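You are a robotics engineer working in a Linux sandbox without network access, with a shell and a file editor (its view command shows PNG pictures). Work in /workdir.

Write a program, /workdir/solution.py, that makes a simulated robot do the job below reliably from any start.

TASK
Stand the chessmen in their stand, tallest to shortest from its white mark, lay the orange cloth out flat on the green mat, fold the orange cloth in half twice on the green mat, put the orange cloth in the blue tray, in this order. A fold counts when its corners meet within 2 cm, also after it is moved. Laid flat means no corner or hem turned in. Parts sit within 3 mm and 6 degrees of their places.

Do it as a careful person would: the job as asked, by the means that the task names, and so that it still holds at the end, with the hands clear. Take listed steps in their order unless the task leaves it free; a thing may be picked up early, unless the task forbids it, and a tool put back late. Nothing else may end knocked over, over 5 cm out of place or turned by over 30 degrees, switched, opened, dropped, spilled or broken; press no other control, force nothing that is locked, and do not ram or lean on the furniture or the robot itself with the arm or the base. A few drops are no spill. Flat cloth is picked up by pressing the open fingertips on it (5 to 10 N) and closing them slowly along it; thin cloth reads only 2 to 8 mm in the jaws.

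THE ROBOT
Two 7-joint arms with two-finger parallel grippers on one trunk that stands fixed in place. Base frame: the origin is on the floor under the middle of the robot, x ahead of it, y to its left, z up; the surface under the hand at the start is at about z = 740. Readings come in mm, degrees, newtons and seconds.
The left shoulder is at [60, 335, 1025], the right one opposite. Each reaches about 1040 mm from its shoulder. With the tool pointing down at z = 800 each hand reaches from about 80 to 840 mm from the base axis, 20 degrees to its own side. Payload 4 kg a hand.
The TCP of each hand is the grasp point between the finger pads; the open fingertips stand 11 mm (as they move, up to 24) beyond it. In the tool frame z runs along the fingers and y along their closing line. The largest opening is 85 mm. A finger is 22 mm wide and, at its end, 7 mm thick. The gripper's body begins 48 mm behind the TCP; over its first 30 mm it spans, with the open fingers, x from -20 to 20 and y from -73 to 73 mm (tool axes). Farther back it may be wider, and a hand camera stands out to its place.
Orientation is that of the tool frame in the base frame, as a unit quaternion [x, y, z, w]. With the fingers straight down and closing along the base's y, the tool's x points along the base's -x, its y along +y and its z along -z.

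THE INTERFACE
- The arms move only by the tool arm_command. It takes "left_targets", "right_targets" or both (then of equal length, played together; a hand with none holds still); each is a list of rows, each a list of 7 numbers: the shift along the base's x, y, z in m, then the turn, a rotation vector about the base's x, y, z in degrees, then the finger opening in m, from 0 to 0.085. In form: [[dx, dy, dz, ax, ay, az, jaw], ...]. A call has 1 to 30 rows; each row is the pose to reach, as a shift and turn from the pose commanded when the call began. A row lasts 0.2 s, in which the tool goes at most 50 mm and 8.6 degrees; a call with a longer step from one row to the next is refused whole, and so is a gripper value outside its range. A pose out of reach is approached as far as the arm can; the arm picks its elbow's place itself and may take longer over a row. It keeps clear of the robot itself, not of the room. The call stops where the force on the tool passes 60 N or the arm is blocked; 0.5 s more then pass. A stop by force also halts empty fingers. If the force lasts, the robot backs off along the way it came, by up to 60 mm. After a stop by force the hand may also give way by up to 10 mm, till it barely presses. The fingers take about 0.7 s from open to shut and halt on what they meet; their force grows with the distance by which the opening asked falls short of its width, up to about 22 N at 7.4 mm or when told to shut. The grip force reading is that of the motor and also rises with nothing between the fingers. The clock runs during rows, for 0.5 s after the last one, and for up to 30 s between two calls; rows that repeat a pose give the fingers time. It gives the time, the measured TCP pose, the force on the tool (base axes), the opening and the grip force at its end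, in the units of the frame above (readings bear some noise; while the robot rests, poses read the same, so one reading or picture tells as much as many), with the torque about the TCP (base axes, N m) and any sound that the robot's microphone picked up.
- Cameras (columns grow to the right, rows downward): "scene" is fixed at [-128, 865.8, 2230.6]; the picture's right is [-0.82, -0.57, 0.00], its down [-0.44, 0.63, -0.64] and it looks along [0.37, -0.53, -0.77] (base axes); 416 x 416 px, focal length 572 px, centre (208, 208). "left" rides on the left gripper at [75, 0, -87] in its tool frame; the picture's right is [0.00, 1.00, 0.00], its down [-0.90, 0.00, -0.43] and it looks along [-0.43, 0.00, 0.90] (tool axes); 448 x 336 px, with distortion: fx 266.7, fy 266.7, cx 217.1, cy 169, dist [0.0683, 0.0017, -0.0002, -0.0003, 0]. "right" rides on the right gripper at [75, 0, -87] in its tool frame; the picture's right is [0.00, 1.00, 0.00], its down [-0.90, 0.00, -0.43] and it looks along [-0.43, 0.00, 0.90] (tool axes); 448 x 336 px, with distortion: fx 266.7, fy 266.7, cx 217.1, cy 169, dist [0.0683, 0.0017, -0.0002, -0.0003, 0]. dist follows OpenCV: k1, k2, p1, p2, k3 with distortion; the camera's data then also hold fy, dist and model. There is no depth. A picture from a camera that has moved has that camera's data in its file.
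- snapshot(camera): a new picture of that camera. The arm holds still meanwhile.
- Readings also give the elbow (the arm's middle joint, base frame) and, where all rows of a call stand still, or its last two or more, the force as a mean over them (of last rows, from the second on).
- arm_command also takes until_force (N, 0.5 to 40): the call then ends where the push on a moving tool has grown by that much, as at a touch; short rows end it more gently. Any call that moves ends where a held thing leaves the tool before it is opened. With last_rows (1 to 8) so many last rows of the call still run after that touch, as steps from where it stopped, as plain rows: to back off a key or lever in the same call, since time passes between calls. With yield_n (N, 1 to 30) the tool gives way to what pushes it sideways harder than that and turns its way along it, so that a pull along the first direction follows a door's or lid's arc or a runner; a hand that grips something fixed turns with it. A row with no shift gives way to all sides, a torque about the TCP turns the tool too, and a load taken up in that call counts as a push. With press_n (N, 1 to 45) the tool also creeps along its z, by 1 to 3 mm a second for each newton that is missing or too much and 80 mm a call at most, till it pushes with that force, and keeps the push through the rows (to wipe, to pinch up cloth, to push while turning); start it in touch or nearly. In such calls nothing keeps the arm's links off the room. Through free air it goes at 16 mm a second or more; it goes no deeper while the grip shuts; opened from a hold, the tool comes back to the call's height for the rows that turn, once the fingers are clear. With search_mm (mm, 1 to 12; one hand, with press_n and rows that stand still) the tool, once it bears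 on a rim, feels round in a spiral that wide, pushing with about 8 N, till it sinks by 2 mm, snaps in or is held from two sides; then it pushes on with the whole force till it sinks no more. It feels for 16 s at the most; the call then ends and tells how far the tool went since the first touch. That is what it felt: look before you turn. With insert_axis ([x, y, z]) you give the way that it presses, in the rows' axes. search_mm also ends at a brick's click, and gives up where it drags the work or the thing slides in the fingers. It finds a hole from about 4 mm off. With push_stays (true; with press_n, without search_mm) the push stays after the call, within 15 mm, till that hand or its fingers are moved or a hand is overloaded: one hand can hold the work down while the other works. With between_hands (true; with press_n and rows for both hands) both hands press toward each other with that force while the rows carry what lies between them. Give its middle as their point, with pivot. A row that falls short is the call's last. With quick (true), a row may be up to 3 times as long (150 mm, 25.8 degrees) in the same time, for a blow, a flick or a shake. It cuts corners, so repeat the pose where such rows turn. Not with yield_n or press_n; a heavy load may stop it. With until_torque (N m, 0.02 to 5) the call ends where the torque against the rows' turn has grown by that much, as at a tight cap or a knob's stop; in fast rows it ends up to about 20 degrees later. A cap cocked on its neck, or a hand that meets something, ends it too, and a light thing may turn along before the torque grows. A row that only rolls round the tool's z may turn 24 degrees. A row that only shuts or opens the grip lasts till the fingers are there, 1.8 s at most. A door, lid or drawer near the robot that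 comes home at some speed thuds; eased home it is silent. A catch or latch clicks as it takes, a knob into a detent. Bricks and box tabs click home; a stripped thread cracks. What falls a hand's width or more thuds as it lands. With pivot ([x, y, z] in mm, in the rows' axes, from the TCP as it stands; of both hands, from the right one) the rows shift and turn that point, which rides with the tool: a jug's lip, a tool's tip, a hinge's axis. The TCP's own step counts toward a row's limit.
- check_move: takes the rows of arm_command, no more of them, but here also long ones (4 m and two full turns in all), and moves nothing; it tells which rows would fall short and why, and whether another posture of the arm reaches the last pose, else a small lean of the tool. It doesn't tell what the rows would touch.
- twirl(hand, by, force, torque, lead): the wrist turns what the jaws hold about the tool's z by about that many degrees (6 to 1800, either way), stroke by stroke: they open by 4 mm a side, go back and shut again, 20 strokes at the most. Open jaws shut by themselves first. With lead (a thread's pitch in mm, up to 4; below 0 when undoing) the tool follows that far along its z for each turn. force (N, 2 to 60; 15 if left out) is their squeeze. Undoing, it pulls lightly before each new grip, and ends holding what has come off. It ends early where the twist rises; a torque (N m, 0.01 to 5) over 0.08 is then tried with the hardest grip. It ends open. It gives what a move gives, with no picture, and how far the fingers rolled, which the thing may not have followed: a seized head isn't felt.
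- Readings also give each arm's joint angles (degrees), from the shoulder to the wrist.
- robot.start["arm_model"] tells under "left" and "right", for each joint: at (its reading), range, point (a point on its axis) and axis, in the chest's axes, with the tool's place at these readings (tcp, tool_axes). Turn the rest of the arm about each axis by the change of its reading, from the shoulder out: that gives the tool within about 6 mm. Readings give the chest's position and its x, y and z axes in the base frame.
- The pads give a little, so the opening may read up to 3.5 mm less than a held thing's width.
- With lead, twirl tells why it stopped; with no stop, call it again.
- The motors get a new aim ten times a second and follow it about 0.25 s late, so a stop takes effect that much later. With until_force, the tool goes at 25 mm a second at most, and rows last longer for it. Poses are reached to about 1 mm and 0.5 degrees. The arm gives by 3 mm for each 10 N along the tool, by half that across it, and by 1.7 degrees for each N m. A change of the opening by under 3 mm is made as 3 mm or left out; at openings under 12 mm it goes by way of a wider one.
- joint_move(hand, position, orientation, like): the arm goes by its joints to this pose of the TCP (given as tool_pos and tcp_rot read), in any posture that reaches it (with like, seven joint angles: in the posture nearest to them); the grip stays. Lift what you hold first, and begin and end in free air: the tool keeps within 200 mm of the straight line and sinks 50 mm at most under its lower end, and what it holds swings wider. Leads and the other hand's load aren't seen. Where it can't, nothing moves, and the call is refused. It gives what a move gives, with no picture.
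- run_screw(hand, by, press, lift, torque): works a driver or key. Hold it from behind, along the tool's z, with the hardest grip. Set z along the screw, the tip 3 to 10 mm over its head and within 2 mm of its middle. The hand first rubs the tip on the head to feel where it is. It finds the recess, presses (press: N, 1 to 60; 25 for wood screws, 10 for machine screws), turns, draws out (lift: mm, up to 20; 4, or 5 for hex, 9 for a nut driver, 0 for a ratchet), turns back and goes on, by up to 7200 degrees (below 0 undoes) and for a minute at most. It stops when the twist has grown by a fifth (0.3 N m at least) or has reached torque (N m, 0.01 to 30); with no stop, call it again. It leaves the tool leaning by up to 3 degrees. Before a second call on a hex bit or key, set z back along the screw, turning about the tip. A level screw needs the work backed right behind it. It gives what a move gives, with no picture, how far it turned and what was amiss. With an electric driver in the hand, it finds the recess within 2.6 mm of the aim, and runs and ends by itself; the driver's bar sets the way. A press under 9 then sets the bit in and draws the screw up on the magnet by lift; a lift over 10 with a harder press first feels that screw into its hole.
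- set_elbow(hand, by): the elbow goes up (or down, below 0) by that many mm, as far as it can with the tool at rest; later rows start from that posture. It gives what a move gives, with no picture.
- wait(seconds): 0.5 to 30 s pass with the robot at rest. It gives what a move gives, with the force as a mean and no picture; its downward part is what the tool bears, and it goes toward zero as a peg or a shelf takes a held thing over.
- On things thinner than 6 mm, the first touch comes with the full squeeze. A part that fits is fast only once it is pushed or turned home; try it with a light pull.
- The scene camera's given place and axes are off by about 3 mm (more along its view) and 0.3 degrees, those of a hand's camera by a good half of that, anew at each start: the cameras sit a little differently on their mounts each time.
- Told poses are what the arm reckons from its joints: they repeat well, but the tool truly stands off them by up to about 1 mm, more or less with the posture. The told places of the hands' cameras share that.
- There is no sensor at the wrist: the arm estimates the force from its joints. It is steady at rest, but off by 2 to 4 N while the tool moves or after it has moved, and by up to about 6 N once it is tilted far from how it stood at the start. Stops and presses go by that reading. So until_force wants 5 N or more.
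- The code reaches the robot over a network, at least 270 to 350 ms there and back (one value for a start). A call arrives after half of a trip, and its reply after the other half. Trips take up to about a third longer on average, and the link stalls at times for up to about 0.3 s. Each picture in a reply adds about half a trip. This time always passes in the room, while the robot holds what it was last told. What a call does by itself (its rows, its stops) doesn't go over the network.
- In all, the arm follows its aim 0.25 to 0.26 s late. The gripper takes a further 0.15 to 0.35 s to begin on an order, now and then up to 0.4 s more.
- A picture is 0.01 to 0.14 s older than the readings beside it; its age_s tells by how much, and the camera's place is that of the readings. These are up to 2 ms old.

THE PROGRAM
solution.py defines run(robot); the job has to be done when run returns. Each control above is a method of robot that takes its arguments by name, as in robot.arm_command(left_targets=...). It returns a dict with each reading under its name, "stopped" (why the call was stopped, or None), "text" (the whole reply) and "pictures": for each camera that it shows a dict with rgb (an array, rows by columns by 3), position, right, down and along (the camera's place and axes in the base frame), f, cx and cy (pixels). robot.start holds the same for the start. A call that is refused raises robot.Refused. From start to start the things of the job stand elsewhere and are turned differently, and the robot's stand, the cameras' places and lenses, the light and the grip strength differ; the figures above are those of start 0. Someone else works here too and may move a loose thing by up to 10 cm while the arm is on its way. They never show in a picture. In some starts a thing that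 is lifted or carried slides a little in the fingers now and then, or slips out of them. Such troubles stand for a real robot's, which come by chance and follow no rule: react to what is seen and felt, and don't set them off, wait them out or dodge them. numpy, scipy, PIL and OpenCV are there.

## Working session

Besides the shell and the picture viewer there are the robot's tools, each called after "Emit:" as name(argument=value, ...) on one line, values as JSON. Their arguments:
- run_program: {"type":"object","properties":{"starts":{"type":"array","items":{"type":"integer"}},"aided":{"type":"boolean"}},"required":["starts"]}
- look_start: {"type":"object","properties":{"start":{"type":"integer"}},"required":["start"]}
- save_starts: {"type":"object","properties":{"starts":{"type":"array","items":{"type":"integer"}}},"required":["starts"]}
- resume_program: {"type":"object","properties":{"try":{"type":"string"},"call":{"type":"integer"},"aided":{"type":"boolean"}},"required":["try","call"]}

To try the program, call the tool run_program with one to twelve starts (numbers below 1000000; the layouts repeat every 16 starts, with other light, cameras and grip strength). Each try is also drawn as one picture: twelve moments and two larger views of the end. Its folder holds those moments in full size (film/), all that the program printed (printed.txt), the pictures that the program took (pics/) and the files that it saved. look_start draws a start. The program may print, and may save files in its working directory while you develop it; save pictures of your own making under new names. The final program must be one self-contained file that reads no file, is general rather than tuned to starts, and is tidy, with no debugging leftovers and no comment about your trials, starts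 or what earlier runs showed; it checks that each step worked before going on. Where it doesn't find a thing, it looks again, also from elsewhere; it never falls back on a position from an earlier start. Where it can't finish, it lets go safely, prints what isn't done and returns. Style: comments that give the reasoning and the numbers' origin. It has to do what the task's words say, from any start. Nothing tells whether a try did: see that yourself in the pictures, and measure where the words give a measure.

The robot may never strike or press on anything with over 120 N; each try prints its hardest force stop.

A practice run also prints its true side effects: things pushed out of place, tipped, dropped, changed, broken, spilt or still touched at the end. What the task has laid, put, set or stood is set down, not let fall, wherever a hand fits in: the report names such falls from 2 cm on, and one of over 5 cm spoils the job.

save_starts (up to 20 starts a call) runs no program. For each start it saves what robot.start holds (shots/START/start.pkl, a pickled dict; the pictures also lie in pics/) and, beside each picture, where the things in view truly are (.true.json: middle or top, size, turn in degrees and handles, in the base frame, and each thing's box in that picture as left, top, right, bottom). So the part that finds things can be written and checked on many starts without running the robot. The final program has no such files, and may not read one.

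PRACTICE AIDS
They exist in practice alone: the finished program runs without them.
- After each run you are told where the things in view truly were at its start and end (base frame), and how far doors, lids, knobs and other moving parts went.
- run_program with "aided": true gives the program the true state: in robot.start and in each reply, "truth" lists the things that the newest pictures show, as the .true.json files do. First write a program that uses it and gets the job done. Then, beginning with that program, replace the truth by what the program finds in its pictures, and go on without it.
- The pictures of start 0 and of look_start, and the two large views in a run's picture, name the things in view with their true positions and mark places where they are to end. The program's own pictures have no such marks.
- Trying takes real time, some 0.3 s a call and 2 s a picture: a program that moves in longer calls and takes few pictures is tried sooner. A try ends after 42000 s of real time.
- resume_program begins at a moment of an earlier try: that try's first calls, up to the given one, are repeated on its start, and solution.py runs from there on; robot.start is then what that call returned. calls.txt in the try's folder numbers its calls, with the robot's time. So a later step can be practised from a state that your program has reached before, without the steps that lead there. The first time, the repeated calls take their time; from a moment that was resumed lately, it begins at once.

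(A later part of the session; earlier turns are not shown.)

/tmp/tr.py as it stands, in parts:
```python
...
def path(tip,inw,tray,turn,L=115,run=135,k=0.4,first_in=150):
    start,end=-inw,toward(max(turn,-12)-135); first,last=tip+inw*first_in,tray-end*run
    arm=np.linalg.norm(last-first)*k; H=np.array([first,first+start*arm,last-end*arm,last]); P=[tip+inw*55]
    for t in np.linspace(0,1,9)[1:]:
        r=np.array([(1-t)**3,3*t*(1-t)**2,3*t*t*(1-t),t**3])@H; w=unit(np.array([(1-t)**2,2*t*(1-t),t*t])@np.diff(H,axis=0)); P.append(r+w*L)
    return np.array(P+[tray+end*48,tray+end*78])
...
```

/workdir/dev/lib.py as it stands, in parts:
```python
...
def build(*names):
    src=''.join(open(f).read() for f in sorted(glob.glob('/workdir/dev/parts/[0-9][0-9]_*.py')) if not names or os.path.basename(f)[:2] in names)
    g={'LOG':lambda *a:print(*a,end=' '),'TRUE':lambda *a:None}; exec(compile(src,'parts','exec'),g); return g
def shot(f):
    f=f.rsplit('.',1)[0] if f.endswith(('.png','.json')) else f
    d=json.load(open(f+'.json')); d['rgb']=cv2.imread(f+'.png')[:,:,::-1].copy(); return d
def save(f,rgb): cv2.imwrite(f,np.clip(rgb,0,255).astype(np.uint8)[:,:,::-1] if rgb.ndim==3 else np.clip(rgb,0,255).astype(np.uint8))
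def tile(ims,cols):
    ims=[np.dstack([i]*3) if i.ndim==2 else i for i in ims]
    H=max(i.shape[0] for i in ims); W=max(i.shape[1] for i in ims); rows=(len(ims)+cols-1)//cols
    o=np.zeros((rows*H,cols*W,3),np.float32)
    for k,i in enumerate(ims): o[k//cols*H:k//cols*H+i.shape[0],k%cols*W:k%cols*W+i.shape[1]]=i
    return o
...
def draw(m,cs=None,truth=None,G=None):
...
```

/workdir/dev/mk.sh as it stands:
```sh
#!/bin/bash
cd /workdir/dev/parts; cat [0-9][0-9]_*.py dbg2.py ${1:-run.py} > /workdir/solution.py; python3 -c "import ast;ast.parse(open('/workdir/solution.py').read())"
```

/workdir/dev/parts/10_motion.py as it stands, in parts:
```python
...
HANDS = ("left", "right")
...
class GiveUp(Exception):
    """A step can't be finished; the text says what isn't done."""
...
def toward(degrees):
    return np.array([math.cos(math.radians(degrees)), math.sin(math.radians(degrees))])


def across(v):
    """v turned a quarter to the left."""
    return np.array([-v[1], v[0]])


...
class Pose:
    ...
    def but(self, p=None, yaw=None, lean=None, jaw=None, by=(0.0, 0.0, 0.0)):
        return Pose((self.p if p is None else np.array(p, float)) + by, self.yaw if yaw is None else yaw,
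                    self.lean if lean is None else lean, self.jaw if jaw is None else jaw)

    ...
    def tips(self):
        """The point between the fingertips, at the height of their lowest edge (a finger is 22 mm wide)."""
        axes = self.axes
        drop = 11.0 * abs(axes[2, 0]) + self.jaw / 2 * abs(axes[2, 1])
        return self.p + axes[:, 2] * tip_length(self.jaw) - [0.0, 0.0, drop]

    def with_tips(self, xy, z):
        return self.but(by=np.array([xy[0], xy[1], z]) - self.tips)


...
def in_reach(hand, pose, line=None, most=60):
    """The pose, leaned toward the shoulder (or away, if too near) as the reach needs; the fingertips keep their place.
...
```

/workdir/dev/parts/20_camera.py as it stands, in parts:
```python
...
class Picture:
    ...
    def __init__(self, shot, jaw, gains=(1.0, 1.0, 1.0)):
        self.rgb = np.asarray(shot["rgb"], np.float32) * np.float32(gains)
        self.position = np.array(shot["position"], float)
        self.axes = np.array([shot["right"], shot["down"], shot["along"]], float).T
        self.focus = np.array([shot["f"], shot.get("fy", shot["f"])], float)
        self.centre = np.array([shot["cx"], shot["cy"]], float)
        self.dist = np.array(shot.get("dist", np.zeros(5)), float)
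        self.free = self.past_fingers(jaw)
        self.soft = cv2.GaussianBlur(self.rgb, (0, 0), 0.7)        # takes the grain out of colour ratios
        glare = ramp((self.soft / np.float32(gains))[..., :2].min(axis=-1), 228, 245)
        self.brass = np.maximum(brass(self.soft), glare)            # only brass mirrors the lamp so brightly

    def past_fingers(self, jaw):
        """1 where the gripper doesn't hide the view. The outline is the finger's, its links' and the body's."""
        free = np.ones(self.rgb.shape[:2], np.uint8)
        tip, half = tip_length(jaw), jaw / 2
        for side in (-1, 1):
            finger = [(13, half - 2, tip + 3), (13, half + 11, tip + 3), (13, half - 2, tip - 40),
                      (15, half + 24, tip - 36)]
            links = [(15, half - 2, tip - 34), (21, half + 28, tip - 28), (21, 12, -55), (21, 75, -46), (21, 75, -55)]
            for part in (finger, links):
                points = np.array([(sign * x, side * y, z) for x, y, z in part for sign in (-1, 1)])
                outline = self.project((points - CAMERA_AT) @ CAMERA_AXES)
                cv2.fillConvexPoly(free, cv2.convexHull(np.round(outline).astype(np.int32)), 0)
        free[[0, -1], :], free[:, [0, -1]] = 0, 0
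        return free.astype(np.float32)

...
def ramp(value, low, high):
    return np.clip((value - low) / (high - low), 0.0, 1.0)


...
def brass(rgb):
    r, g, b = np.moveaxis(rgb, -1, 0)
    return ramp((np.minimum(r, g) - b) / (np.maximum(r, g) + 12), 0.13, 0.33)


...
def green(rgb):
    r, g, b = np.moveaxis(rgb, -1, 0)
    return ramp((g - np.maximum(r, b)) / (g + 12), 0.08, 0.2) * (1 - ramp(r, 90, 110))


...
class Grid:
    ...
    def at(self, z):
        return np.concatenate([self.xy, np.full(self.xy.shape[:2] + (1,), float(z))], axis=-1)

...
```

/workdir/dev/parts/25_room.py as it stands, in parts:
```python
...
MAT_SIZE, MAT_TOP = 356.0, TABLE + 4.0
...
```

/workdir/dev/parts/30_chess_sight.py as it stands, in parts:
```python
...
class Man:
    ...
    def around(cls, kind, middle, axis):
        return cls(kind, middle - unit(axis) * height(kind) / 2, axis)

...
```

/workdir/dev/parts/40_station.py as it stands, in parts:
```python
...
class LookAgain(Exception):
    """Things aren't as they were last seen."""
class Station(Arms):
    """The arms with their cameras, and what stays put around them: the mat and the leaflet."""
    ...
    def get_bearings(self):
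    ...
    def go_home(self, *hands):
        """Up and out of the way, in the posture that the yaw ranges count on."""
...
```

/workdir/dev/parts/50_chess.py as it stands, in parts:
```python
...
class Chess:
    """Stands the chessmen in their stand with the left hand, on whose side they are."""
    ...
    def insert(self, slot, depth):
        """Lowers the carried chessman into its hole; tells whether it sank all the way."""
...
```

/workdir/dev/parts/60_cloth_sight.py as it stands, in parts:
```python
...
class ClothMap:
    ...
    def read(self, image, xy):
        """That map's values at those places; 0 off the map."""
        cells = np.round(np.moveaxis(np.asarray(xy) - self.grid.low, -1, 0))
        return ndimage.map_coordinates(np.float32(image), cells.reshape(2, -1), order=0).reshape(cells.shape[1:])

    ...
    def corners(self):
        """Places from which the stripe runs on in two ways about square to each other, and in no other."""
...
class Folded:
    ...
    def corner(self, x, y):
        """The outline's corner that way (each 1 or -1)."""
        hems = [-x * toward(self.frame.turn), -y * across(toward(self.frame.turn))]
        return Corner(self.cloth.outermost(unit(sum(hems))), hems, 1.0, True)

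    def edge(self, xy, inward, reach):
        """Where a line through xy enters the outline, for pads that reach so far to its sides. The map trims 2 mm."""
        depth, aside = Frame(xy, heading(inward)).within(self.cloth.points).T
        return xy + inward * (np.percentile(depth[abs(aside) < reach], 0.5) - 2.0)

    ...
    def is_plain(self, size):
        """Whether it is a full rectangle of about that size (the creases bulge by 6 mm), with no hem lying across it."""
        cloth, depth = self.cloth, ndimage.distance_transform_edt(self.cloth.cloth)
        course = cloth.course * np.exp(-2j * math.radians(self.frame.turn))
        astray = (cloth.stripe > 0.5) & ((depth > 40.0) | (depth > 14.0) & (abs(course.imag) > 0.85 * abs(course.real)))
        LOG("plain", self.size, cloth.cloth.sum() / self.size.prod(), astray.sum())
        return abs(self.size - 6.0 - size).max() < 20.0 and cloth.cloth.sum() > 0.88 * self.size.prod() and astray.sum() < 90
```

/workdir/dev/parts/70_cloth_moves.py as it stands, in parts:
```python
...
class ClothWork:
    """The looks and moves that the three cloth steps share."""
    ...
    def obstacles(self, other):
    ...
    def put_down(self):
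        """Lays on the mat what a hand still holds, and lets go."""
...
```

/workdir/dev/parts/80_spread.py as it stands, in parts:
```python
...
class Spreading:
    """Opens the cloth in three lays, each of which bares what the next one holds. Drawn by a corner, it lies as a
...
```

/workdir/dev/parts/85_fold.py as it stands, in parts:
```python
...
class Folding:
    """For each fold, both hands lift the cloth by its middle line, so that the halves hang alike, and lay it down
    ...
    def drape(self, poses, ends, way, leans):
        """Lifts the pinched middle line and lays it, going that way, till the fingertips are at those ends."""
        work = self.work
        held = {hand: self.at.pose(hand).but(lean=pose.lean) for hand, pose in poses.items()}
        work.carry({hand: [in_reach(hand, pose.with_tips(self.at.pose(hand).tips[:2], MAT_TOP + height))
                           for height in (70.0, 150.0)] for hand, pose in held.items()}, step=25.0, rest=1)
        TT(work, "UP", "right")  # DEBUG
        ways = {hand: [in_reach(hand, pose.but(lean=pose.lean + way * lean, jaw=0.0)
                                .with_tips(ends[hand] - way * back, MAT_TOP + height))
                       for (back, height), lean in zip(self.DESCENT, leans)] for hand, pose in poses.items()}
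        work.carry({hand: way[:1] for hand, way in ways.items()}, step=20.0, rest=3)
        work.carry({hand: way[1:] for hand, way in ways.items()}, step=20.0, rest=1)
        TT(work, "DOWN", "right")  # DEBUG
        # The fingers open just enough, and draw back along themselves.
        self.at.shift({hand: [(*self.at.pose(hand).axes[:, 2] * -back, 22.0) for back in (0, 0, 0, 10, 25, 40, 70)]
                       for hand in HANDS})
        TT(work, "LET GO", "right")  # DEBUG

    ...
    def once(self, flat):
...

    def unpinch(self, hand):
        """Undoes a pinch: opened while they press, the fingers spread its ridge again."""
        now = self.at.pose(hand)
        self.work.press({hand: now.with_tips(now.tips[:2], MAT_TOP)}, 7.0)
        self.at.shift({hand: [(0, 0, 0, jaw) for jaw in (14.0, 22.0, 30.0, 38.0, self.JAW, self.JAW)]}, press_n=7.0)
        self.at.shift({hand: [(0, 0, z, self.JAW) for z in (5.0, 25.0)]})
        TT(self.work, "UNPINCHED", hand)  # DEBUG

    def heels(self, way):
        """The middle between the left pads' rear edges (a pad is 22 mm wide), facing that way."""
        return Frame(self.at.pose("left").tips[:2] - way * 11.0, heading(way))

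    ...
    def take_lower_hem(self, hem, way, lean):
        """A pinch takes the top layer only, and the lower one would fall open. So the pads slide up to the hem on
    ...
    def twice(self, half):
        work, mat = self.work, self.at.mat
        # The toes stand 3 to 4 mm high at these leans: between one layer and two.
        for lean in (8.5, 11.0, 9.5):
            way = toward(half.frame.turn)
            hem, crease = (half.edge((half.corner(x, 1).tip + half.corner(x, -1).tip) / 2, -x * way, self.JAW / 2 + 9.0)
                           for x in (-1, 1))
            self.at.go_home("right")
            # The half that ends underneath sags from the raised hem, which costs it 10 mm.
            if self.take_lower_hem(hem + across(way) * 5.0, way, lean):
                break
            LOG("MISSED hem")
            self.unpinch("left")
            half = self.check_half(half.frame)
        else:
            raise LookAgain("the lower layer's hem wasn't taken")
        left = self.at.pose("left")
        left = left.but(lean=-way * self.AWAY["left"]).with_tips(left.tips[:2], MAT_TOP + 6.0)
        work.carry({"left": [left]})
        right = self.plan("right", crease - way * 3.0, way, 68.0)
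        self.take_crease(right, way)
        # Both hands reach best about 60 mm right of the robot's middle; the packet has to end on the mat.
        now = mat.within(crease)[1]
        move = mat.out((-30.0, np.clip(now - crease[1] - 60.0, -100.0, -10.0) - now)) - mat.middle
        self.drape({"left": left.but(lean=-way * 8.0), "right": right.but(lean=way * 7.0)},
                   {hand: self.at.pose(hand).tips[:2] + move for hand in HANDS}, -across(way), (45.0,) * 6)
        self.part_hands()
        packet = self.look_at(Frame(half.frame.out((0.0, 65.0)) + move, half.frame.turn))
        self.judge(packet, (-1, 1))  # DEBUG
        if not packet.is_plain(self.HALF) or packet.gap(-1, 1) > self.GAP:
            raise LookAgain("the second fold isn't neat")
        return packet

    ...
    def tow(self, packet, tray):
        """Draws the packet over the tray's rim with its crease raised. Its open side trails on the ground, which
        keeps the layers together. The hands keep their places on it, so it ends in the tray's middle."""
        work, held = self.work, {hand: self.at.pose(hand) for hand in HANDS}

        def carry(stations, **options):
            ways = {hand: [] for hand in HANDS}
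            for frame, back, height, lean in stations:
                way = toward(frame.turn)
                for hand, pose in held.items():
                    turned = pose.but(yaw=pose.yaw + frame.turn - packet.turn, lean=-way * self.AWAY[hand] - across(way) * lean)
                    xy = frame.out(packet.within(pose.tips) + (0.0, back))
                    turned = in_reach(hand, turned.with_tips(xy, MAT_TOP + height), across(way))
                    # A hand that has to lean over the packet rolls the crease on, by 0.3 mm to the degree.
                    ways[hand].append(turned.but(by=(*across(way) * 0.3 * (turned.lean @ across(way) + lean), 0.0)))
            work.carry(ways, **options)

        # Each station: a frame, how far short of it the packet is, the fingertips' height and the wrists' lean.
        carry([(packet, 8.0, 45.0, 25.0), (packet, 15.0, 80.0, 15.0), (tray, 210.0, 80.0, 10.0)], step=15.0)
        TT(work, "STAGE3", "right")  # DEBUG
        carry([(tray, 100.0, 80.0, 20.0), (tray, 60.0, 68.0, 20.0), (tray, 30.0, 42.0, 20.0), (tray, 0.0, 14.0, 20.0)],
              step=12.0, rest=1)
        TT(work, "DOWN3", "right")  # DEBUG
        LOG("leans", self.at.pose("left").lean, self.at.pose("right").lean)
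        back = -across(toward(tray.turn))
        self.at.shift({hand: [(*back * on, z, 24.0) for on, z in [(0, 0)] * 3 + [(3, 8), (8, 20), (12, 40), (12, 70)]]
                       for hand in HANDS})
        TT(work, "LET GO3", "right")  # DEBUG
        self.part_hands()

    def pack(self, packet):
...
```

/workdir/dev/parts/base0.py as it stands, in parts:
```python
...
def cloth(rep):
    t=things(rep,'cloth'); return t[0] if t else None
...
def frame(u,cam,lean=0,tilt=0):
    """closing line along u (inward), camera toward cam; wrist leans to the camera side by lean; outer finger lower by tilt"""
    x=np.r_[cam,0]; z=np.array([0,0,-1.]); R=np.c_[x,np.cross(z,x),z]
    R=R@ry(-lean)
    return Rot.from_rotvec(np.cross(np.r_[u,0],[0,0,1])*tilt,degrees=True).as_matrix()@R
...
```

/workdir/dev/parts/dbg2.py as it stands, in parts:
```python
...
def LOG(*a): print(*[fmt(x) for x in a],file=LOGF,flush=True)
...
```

```bash
cd /workdir && cp -r dev/parts dev/parts_bak_$(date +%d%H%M) && python3 - <<'E'
import re
p='/workdir/dev/parts/20_camera.py'; s=open(p).read()
old=s[s.index("        self.rgb = np.asarray(shot[\"rgb\"], np.float32) * np.float32(gains)\n"):s.index("    def past_fingers")]
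new='''        self.position = np.array(shot["position"], float)
        self.axes = np.array([shot["right"], shot["down"], shot["along"]], float).T
        self.focus = np.array([shot["f"], shot.get("fy", shot["f"])], float)
        self.centre = np.array([shot["cx"], shot["cy"]], float)
        self.dist = np.array(shot.get("dist", np.zeros(5)), float)
        self.free = self.past_fingers(jaw)
        self.rgb = np.asarray(shot["rgb"], np.float32) * np.float32(gains)
        self.soft = cv2.GaussianBlur(self.rgb, (0, 0), 0.7)        # takes the grain out of colour ratios
        self.brass = brass(self.soft)
        r, g, b = np.moveaxis(self.soft / np.float32(gains), -1, 0)
        if min(gains) > 0.65:
            # Only brass mirrors the lamp so brightly.
            self.brass = np.maximum(self.brass, ramp(np.minimum(r, g), 228, 245))
        else:
            # With the table brighter than 200, the cloth's red is cut off at 255. It would be twice its green.
            cut = ramp(r, 238, 250) * ramp(1.0 - b / (g + 1.0), 0.38, 0.48)
            for image in (self.rgb, self.soft):
                image[..., 0] = np.maximum(image[..., 0], 2.0 * cut * image[..., 1])

'''
s=s.replace(old,new); open(p,'w').write(s)

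p='/workdir/dev/parts/85_fold.py'; s=open(p).read()
s=s.replace('''        held = {hand: self.at.pose(hand).but(lean=pose.lean) for hand, pose in poses.items()}
        work.carry({hand: [in_reach(hand, pose.with_tips(self.at.pose(hand).tips[:2], MAT_TOP + height))
                           for height in (70.0, 150.0)] for hand, pose in held.items()}, step=25.0, rest=1)
''','''        held = {hand: self.at.pose(hand) for hand in HANDS}
        work.carry({hand: [in_reach(hand, pose.with_tips(pose.tips[:2], MAT_TOP + height)) for height in (70.0, 150.0)]
                    for hand, pose in held.items()}, step=25.0, rest=1)
''')
a=s.index("    def unpinch"); b=s.index("    def heels")
s=s[:a]+s[b:]
a=s.index("        # The toes stand 3 to 4 mm high"); b=s.index("        left = self.at.pose(\"left\")\n        left = left.but")
s=s[:a]+'''        way = toward(half.frame.turn)
        hem, crease = (half.edge((half.corner(x, 1).tip + half.corner(x, -1).tip) / 2, -x * way, self.JAW / 2 + 9.0)
                       for x in (-1, 1))
        self.at.go_home("right")
        if not self.take_lower_hem(hem + across(way) * 3.0, way, 8.5):
            raise LookAgain("the lower layer's hem wasn't taken")
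'''+s[b:]
s=s.replace('''        self.drape({"left": left.but(lean=-way * 8.0), "right": right.but(lean=way * 7.0)},
                   {hand: self.at.pose(hand).tips[:2] + move for hand in HANDS}, -across(way), (45.0,) * 6)
''','''        # The right hand has gathered 10 mm more of each half, so it ends that much sooner.
        ends = {hand: self.at.pose(hand).tips[:2] + move + across(way) * 10.0 * (hand == "right") for hand in HANDS}
        self.drape({"left": left.but(lean=-way * 8.0), "right": right.but(lean=way * 9.0)}, ends, -across(way), (45.0,) * 6)
''')
s=s.replace("carry([(tray, 100.0, 80.0, 20.0), (tray, 60.0, 68.0, 20.0), (tray, 30.0, 42.0, 20.0), (tray, 0.0, 14.0, 20.0)],",
"carry([(tray, 100.0, 80.0, 20.0), (tray, 54.0, 68.0, 20.0), (tray, 22.0, 42.0, 20.0), (tray, -8.0, 14.0, 20.0)],")
open(p,'w').write(s)
E
python3 - <<'E'
import sys; sys.path.insert(0,'/workdir/dev')
from lib import *
G=build()
d='/workdir/runs/112_start111/pics/'
gains=G['white_balance']([shot(d+'%03d_left'%k) for k in (16,19,21,24)]); print(gains)
P=[G['Picture'](shot(d+'%03d_left'%k),85.0,gains) for k in (16,19,21,24)]
print([x for x in G['find_standing'](P)], G['find_stand'](P).middle)
Q=[G['Picture'](shot(d+'%03d_left'%k),85.0,gains) for k in (712,714)]
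m=G['ClothMap'](Q,np.array([350,-370.]),np.array([730,110.])); print(m.openness,[(c.tip,c.score) for c in m.corners()])
a,b=draw(m)
c=G['Picture'](shot(d+'040_left'),85.0,gains)
save('/workdir/dev/v.png',tile([a*1.3,b,c.brass*255],3))
E
```

```text
[0.5 0.5 0.5]Traceback (most recent call last):
  File "<stdin>", line 6, in <module>
  File "parts", line 222, in __init__
  File "parts", line 238, in past_fingers
AttributeError: 'Picture' object has no attribute 'rgb'
```

View /workdir/dev/v.png

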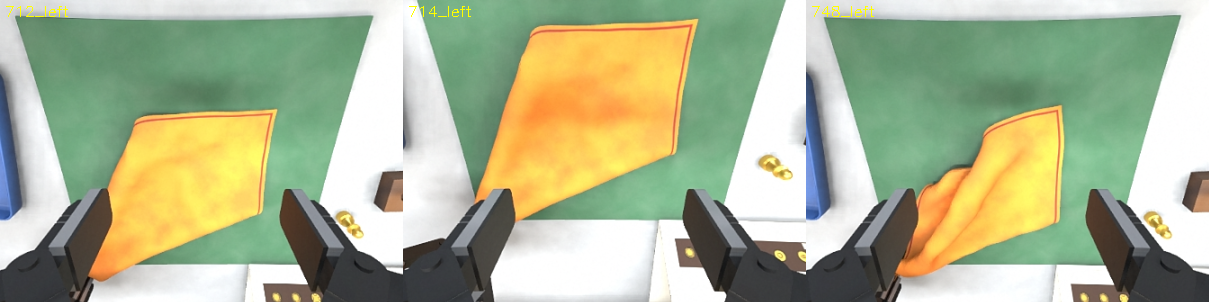

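```bash
cd /workdir && python3 - <<'E'
p='/workdir/dev/parts/20_camera.py'; s=open(p).read()
s=s.replace('''        self.free = self.past_fingers(jaw)
        self.rgb = np.asarray(shot["rgb"], np.float32) * np.float32(gains)
''','''        self.rgb = np.asarray(shot["rgb"], np.float32) * np.float32(gains)
        self.free = self.past_fingers(jaw)
''')
open(p,'w').write(s)
E
python3 - <<'E'
import sys; sys.path.insert(0,'/workdir/dev')
from lib import *
G=build()
d='/workdir/runs/112_start111/pics/'
gains=G['white_balance']([shot(d+'%03d_left'%k) for k in (16,19,21,24)]); print(gains)
P=[G['Picture'](shot(d+'%03d_left'%k),85.0,gains) for k in (16,19,21,24)]
print([x for x in G['find_standing'](P)], G['find_stand'](P).middle)
Q=[G['Picture'](shot(d+'%03d_left'%k),85.0,gains) for k in (712,714)]
m=G['ClothMap'](Q,np.array([350,-370.]),np.array([730,110.])); print(m.openness,[(c.tip,c.score) for c in m.corners()])
a,b=draw(m)
c=G['Picture'](shot(d+'040_left'),85.0,gains)
save('/workdir/dev/v.png',tile([a*1.3,b,c.brass*255],3))
E
```

```text
[0.5 0.5 0.5]
   stand 0.2726886328409173 [ 75.4 129.2] [array([392., 238.]), array([408., 286.]), array([652., 250.]), array([514., 174.]), array([640.,  96.]), array([506., 240.]), array([486., 618.]), array([598., 618.])] [579.2 256.6]
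0.4896409077851192 []
```

View /workdir/dev/v.png

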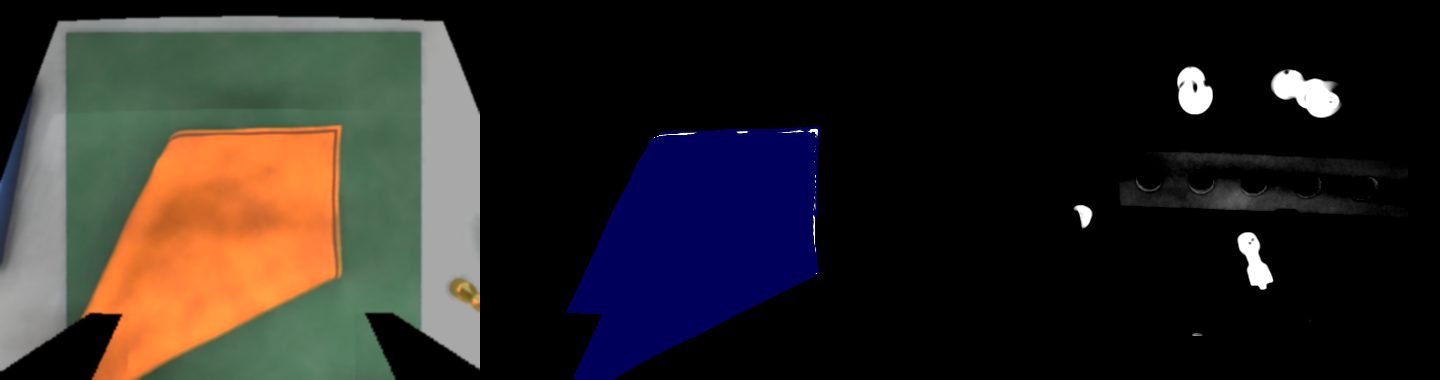

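```bash
cd /workdir && python3 - <<'E'
p='/workdir/dev/parts/20_camera.py'; s=open(p).read()
a=s.index("            # With the table brighter than 200"); b=s.index("    def past_fingers")
s=s[:a]+'''            # With the table brighter than 200, the cloth's red is cut off at 255. It would be twice the green around.
            cut = ramp(r, 238, 250) * ramp(1.0 - b / (g + 1.0), 0.38, 0.48)
            red = 2.0 * ndimage.grey_closing(cut * self.soft[..., 1], 7)
            self.rgb[..., 0], self.soft[..., 0] = np.maximum(self.rgb[..., 0], red), np.maximum(self.soft[..., 0], red)

'''+s[b:]
open(p,'w').write(s)
E
python3 - <<'E'
import sys; sys.path.insert(0,'/workdir/dev')
from lib import *
G=build()
d='/workdir/runs/112_start111/pics/'
gains=G['white_balance']([shot(d+'%03d_left'%k) for k in (16,19,21,24)]); print(gains)
out=[]
for ks in ((712,714),(748,750)):
    Q=[G['Picture'](shot(d+'%03d_left'%k),85.0,gains) for k in ks]
    m=G['ClothMap'](Q,np.array([400,-330.]),np.array([730,30.])); print(m.openness,[(c.tip,c.score) for c in m.corners()])
    a,b=draw(m); out+=[a*1.3,b]
save('/workdir/dev/v.png',tile(out,4)[::1,::1])
E
```

```text
[0.5 0.5 0.5]
0.4909508761850043 [(array([474.7, -29.5]), np.float64(0.9925))]
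0.40312553863832234 [(array([469.2, -56.7]), np.float64(0.9925))]
```

View /workdir/dev/v.png

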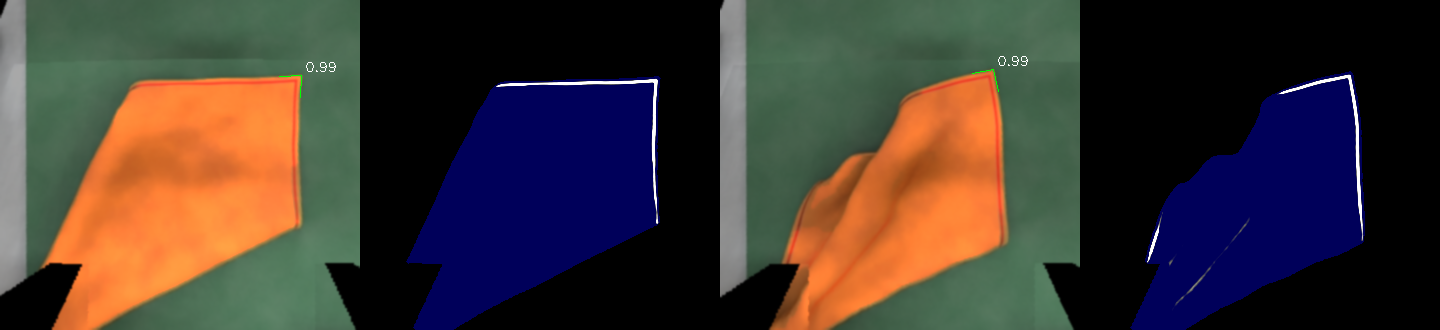

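```bash
cd /workdir && ls runs/112_start99 | grep -v ^map; head -c 1500 runs/112_start99/report.txt 2>/dev/null; for d in runs/112_*; do grep -hE "^(tray|steady)" $d/log.txt | head -3 | tr '\n' ' '; echo; done
```

```text
calls.txt
film
film.png
log.txt
pics
printed.txt
solution.py
tray [556.5 -393. ] -19.20 
steady tray [-4.4 16.4] 1.87 tray [450. -380.] -2.20 

tray [556. -392.] -5.00 
tray [510. -365.5] 3.80 
steady tray [-6. 22.2] 2.47 
tray [508.5 -329.5] -17.00 

tray [483. -403.5] 3.40 
tray [491.5 -480. ] 6.40 
tray [433.5 -340. ] 4.20 
tray [414.5 -265.5] -14.00 
```

```bash
cd /workdir && cat > dev/parts/90_run.py <<'E'


# ---- The job

STEPS = ("stand the chessmen in their stand", "lay the cloth out flat", "fold the cloth twice",
         "put the cloth in the tray")


def do_cloth(work, done):
    """A fold that isn't neat can't be mended, so the cloth is then laid out anew."""
    folding = Folding(work)
    for _ in range(8):
        try:
            flat = Spreading(work).run()
            LOG("FLAT", work.at.read["clock"])
            done.add(STEPS[1])
            packet = folding.twice(folding.once(flat))
            done.add(STEPS[2])
            folding.pack(packet)
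            done.add(STEPS[3])
            return
        except LookAgain as why:
            LOG("FOLD FAILED", why, work.at.read["clock"])
            done.difference_update(STEPS[1:])
            work.put_down()
    raise GiveUp("the folds don't come out neat")


def run(robot):
    at, done = Station(robot), set()
    try:
        at.get_bearings()
        chess = Chess(at)
        chess.run()
        LOG("CHESS", at.read["clock"])
        do_cloth(ClothWork(at, chess.obstacles()), done)
        # The row has to hold at the end too.
        at.go_home("right")
        chess.run()
        done.add(STEPS[0])
    except GiveUp as why:
        print("Gave up:", why)
    at.go_home(*HANDS)
    missing = [step for step in STEPS if step not in done]
    print("Not done: " + "; ".join(missing) if missing else "All done.")
    LOG("END", at.read["clock"])
E
cat > dev/parts/run.py <<'E'
LIMIT=1700
_scan=ClothWork.scan
def _s(self,*a):
    if self.at.read['clock']>LIMIT: raise GiveUp('time')
    return _scan(self,*a)
ClothWork.scan=_s
E
python3 - <<'E'
p='/workdir/dev/parts/60_cloth_sight.py'; s=open(p).read()
s=s.replace("abs(self.size - 6.0 - size).max() < 20.0 and cloth.cloth.sum() > 0.88 * self.size.prod()","abs(self.size - 5.0 - size).max() < 10.0 and cloth.cloth.sum() > 0.91 * self.size.prod()")
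open(p,'w').write(s)
E
grep -h "^plain" runs/112_*/log.txt | awk '{print $2,$3,$4,$5}' | tr '\n' ';'; bash dev/mk.sh run.py; python3 dev/undef.py
```

```text
[148. 299.] 0.98 0;[156.9 154.8] 0.94 0;[154. 153.3] 0.95 0;[147. 299.7] 0.99 0;[153.4 162.5] 0.94 0;[148.5 297.2] 0.98 0;[147.6 293.4] 0.99 0;[154.3 152.2] 0.96 0;[151. 152.] 0.97 0;[147.1 300.7] 0.99 0;[163.8 160.4] 0.90 0;[146.8 299.4] 0.98 0;[151.3 294. ] 0.92;[154.3 178.2] 0.88 0;[147. 295.] 0.99 0;[151.3 154.9] 0.96 0;[148. 296.] 0.98 0;[151. 157.] 0.95 0;[148.1 153.7] 0.97 0;[147. 296.] 0.99 0;[153. 153.] 0.96 0;[149.5 153.2] 0.95 0;[147.6 299.5] 0.99 0;[156. 154.4] 0.95 0;[154. 153.7] 0.95 0;[149.5 295.9] 0.97 0;[156.5 153.2] 0.95 0;[153.3 150.8] 0.95 0;
```

```bash
cd /workdir && python3 - <<'E'
p='/workdir/dev/parts/60_cloth_sight.py'; s=open(p).read()
s=s.replace("abs(self.size - 5.0 - size).max() < 10.0","abs(self.size - 3.0 - size).max() < 10.0")
open(p,'w').write(s)
E
bash dev/mk.sh run.py
```

```text
(no output)
```

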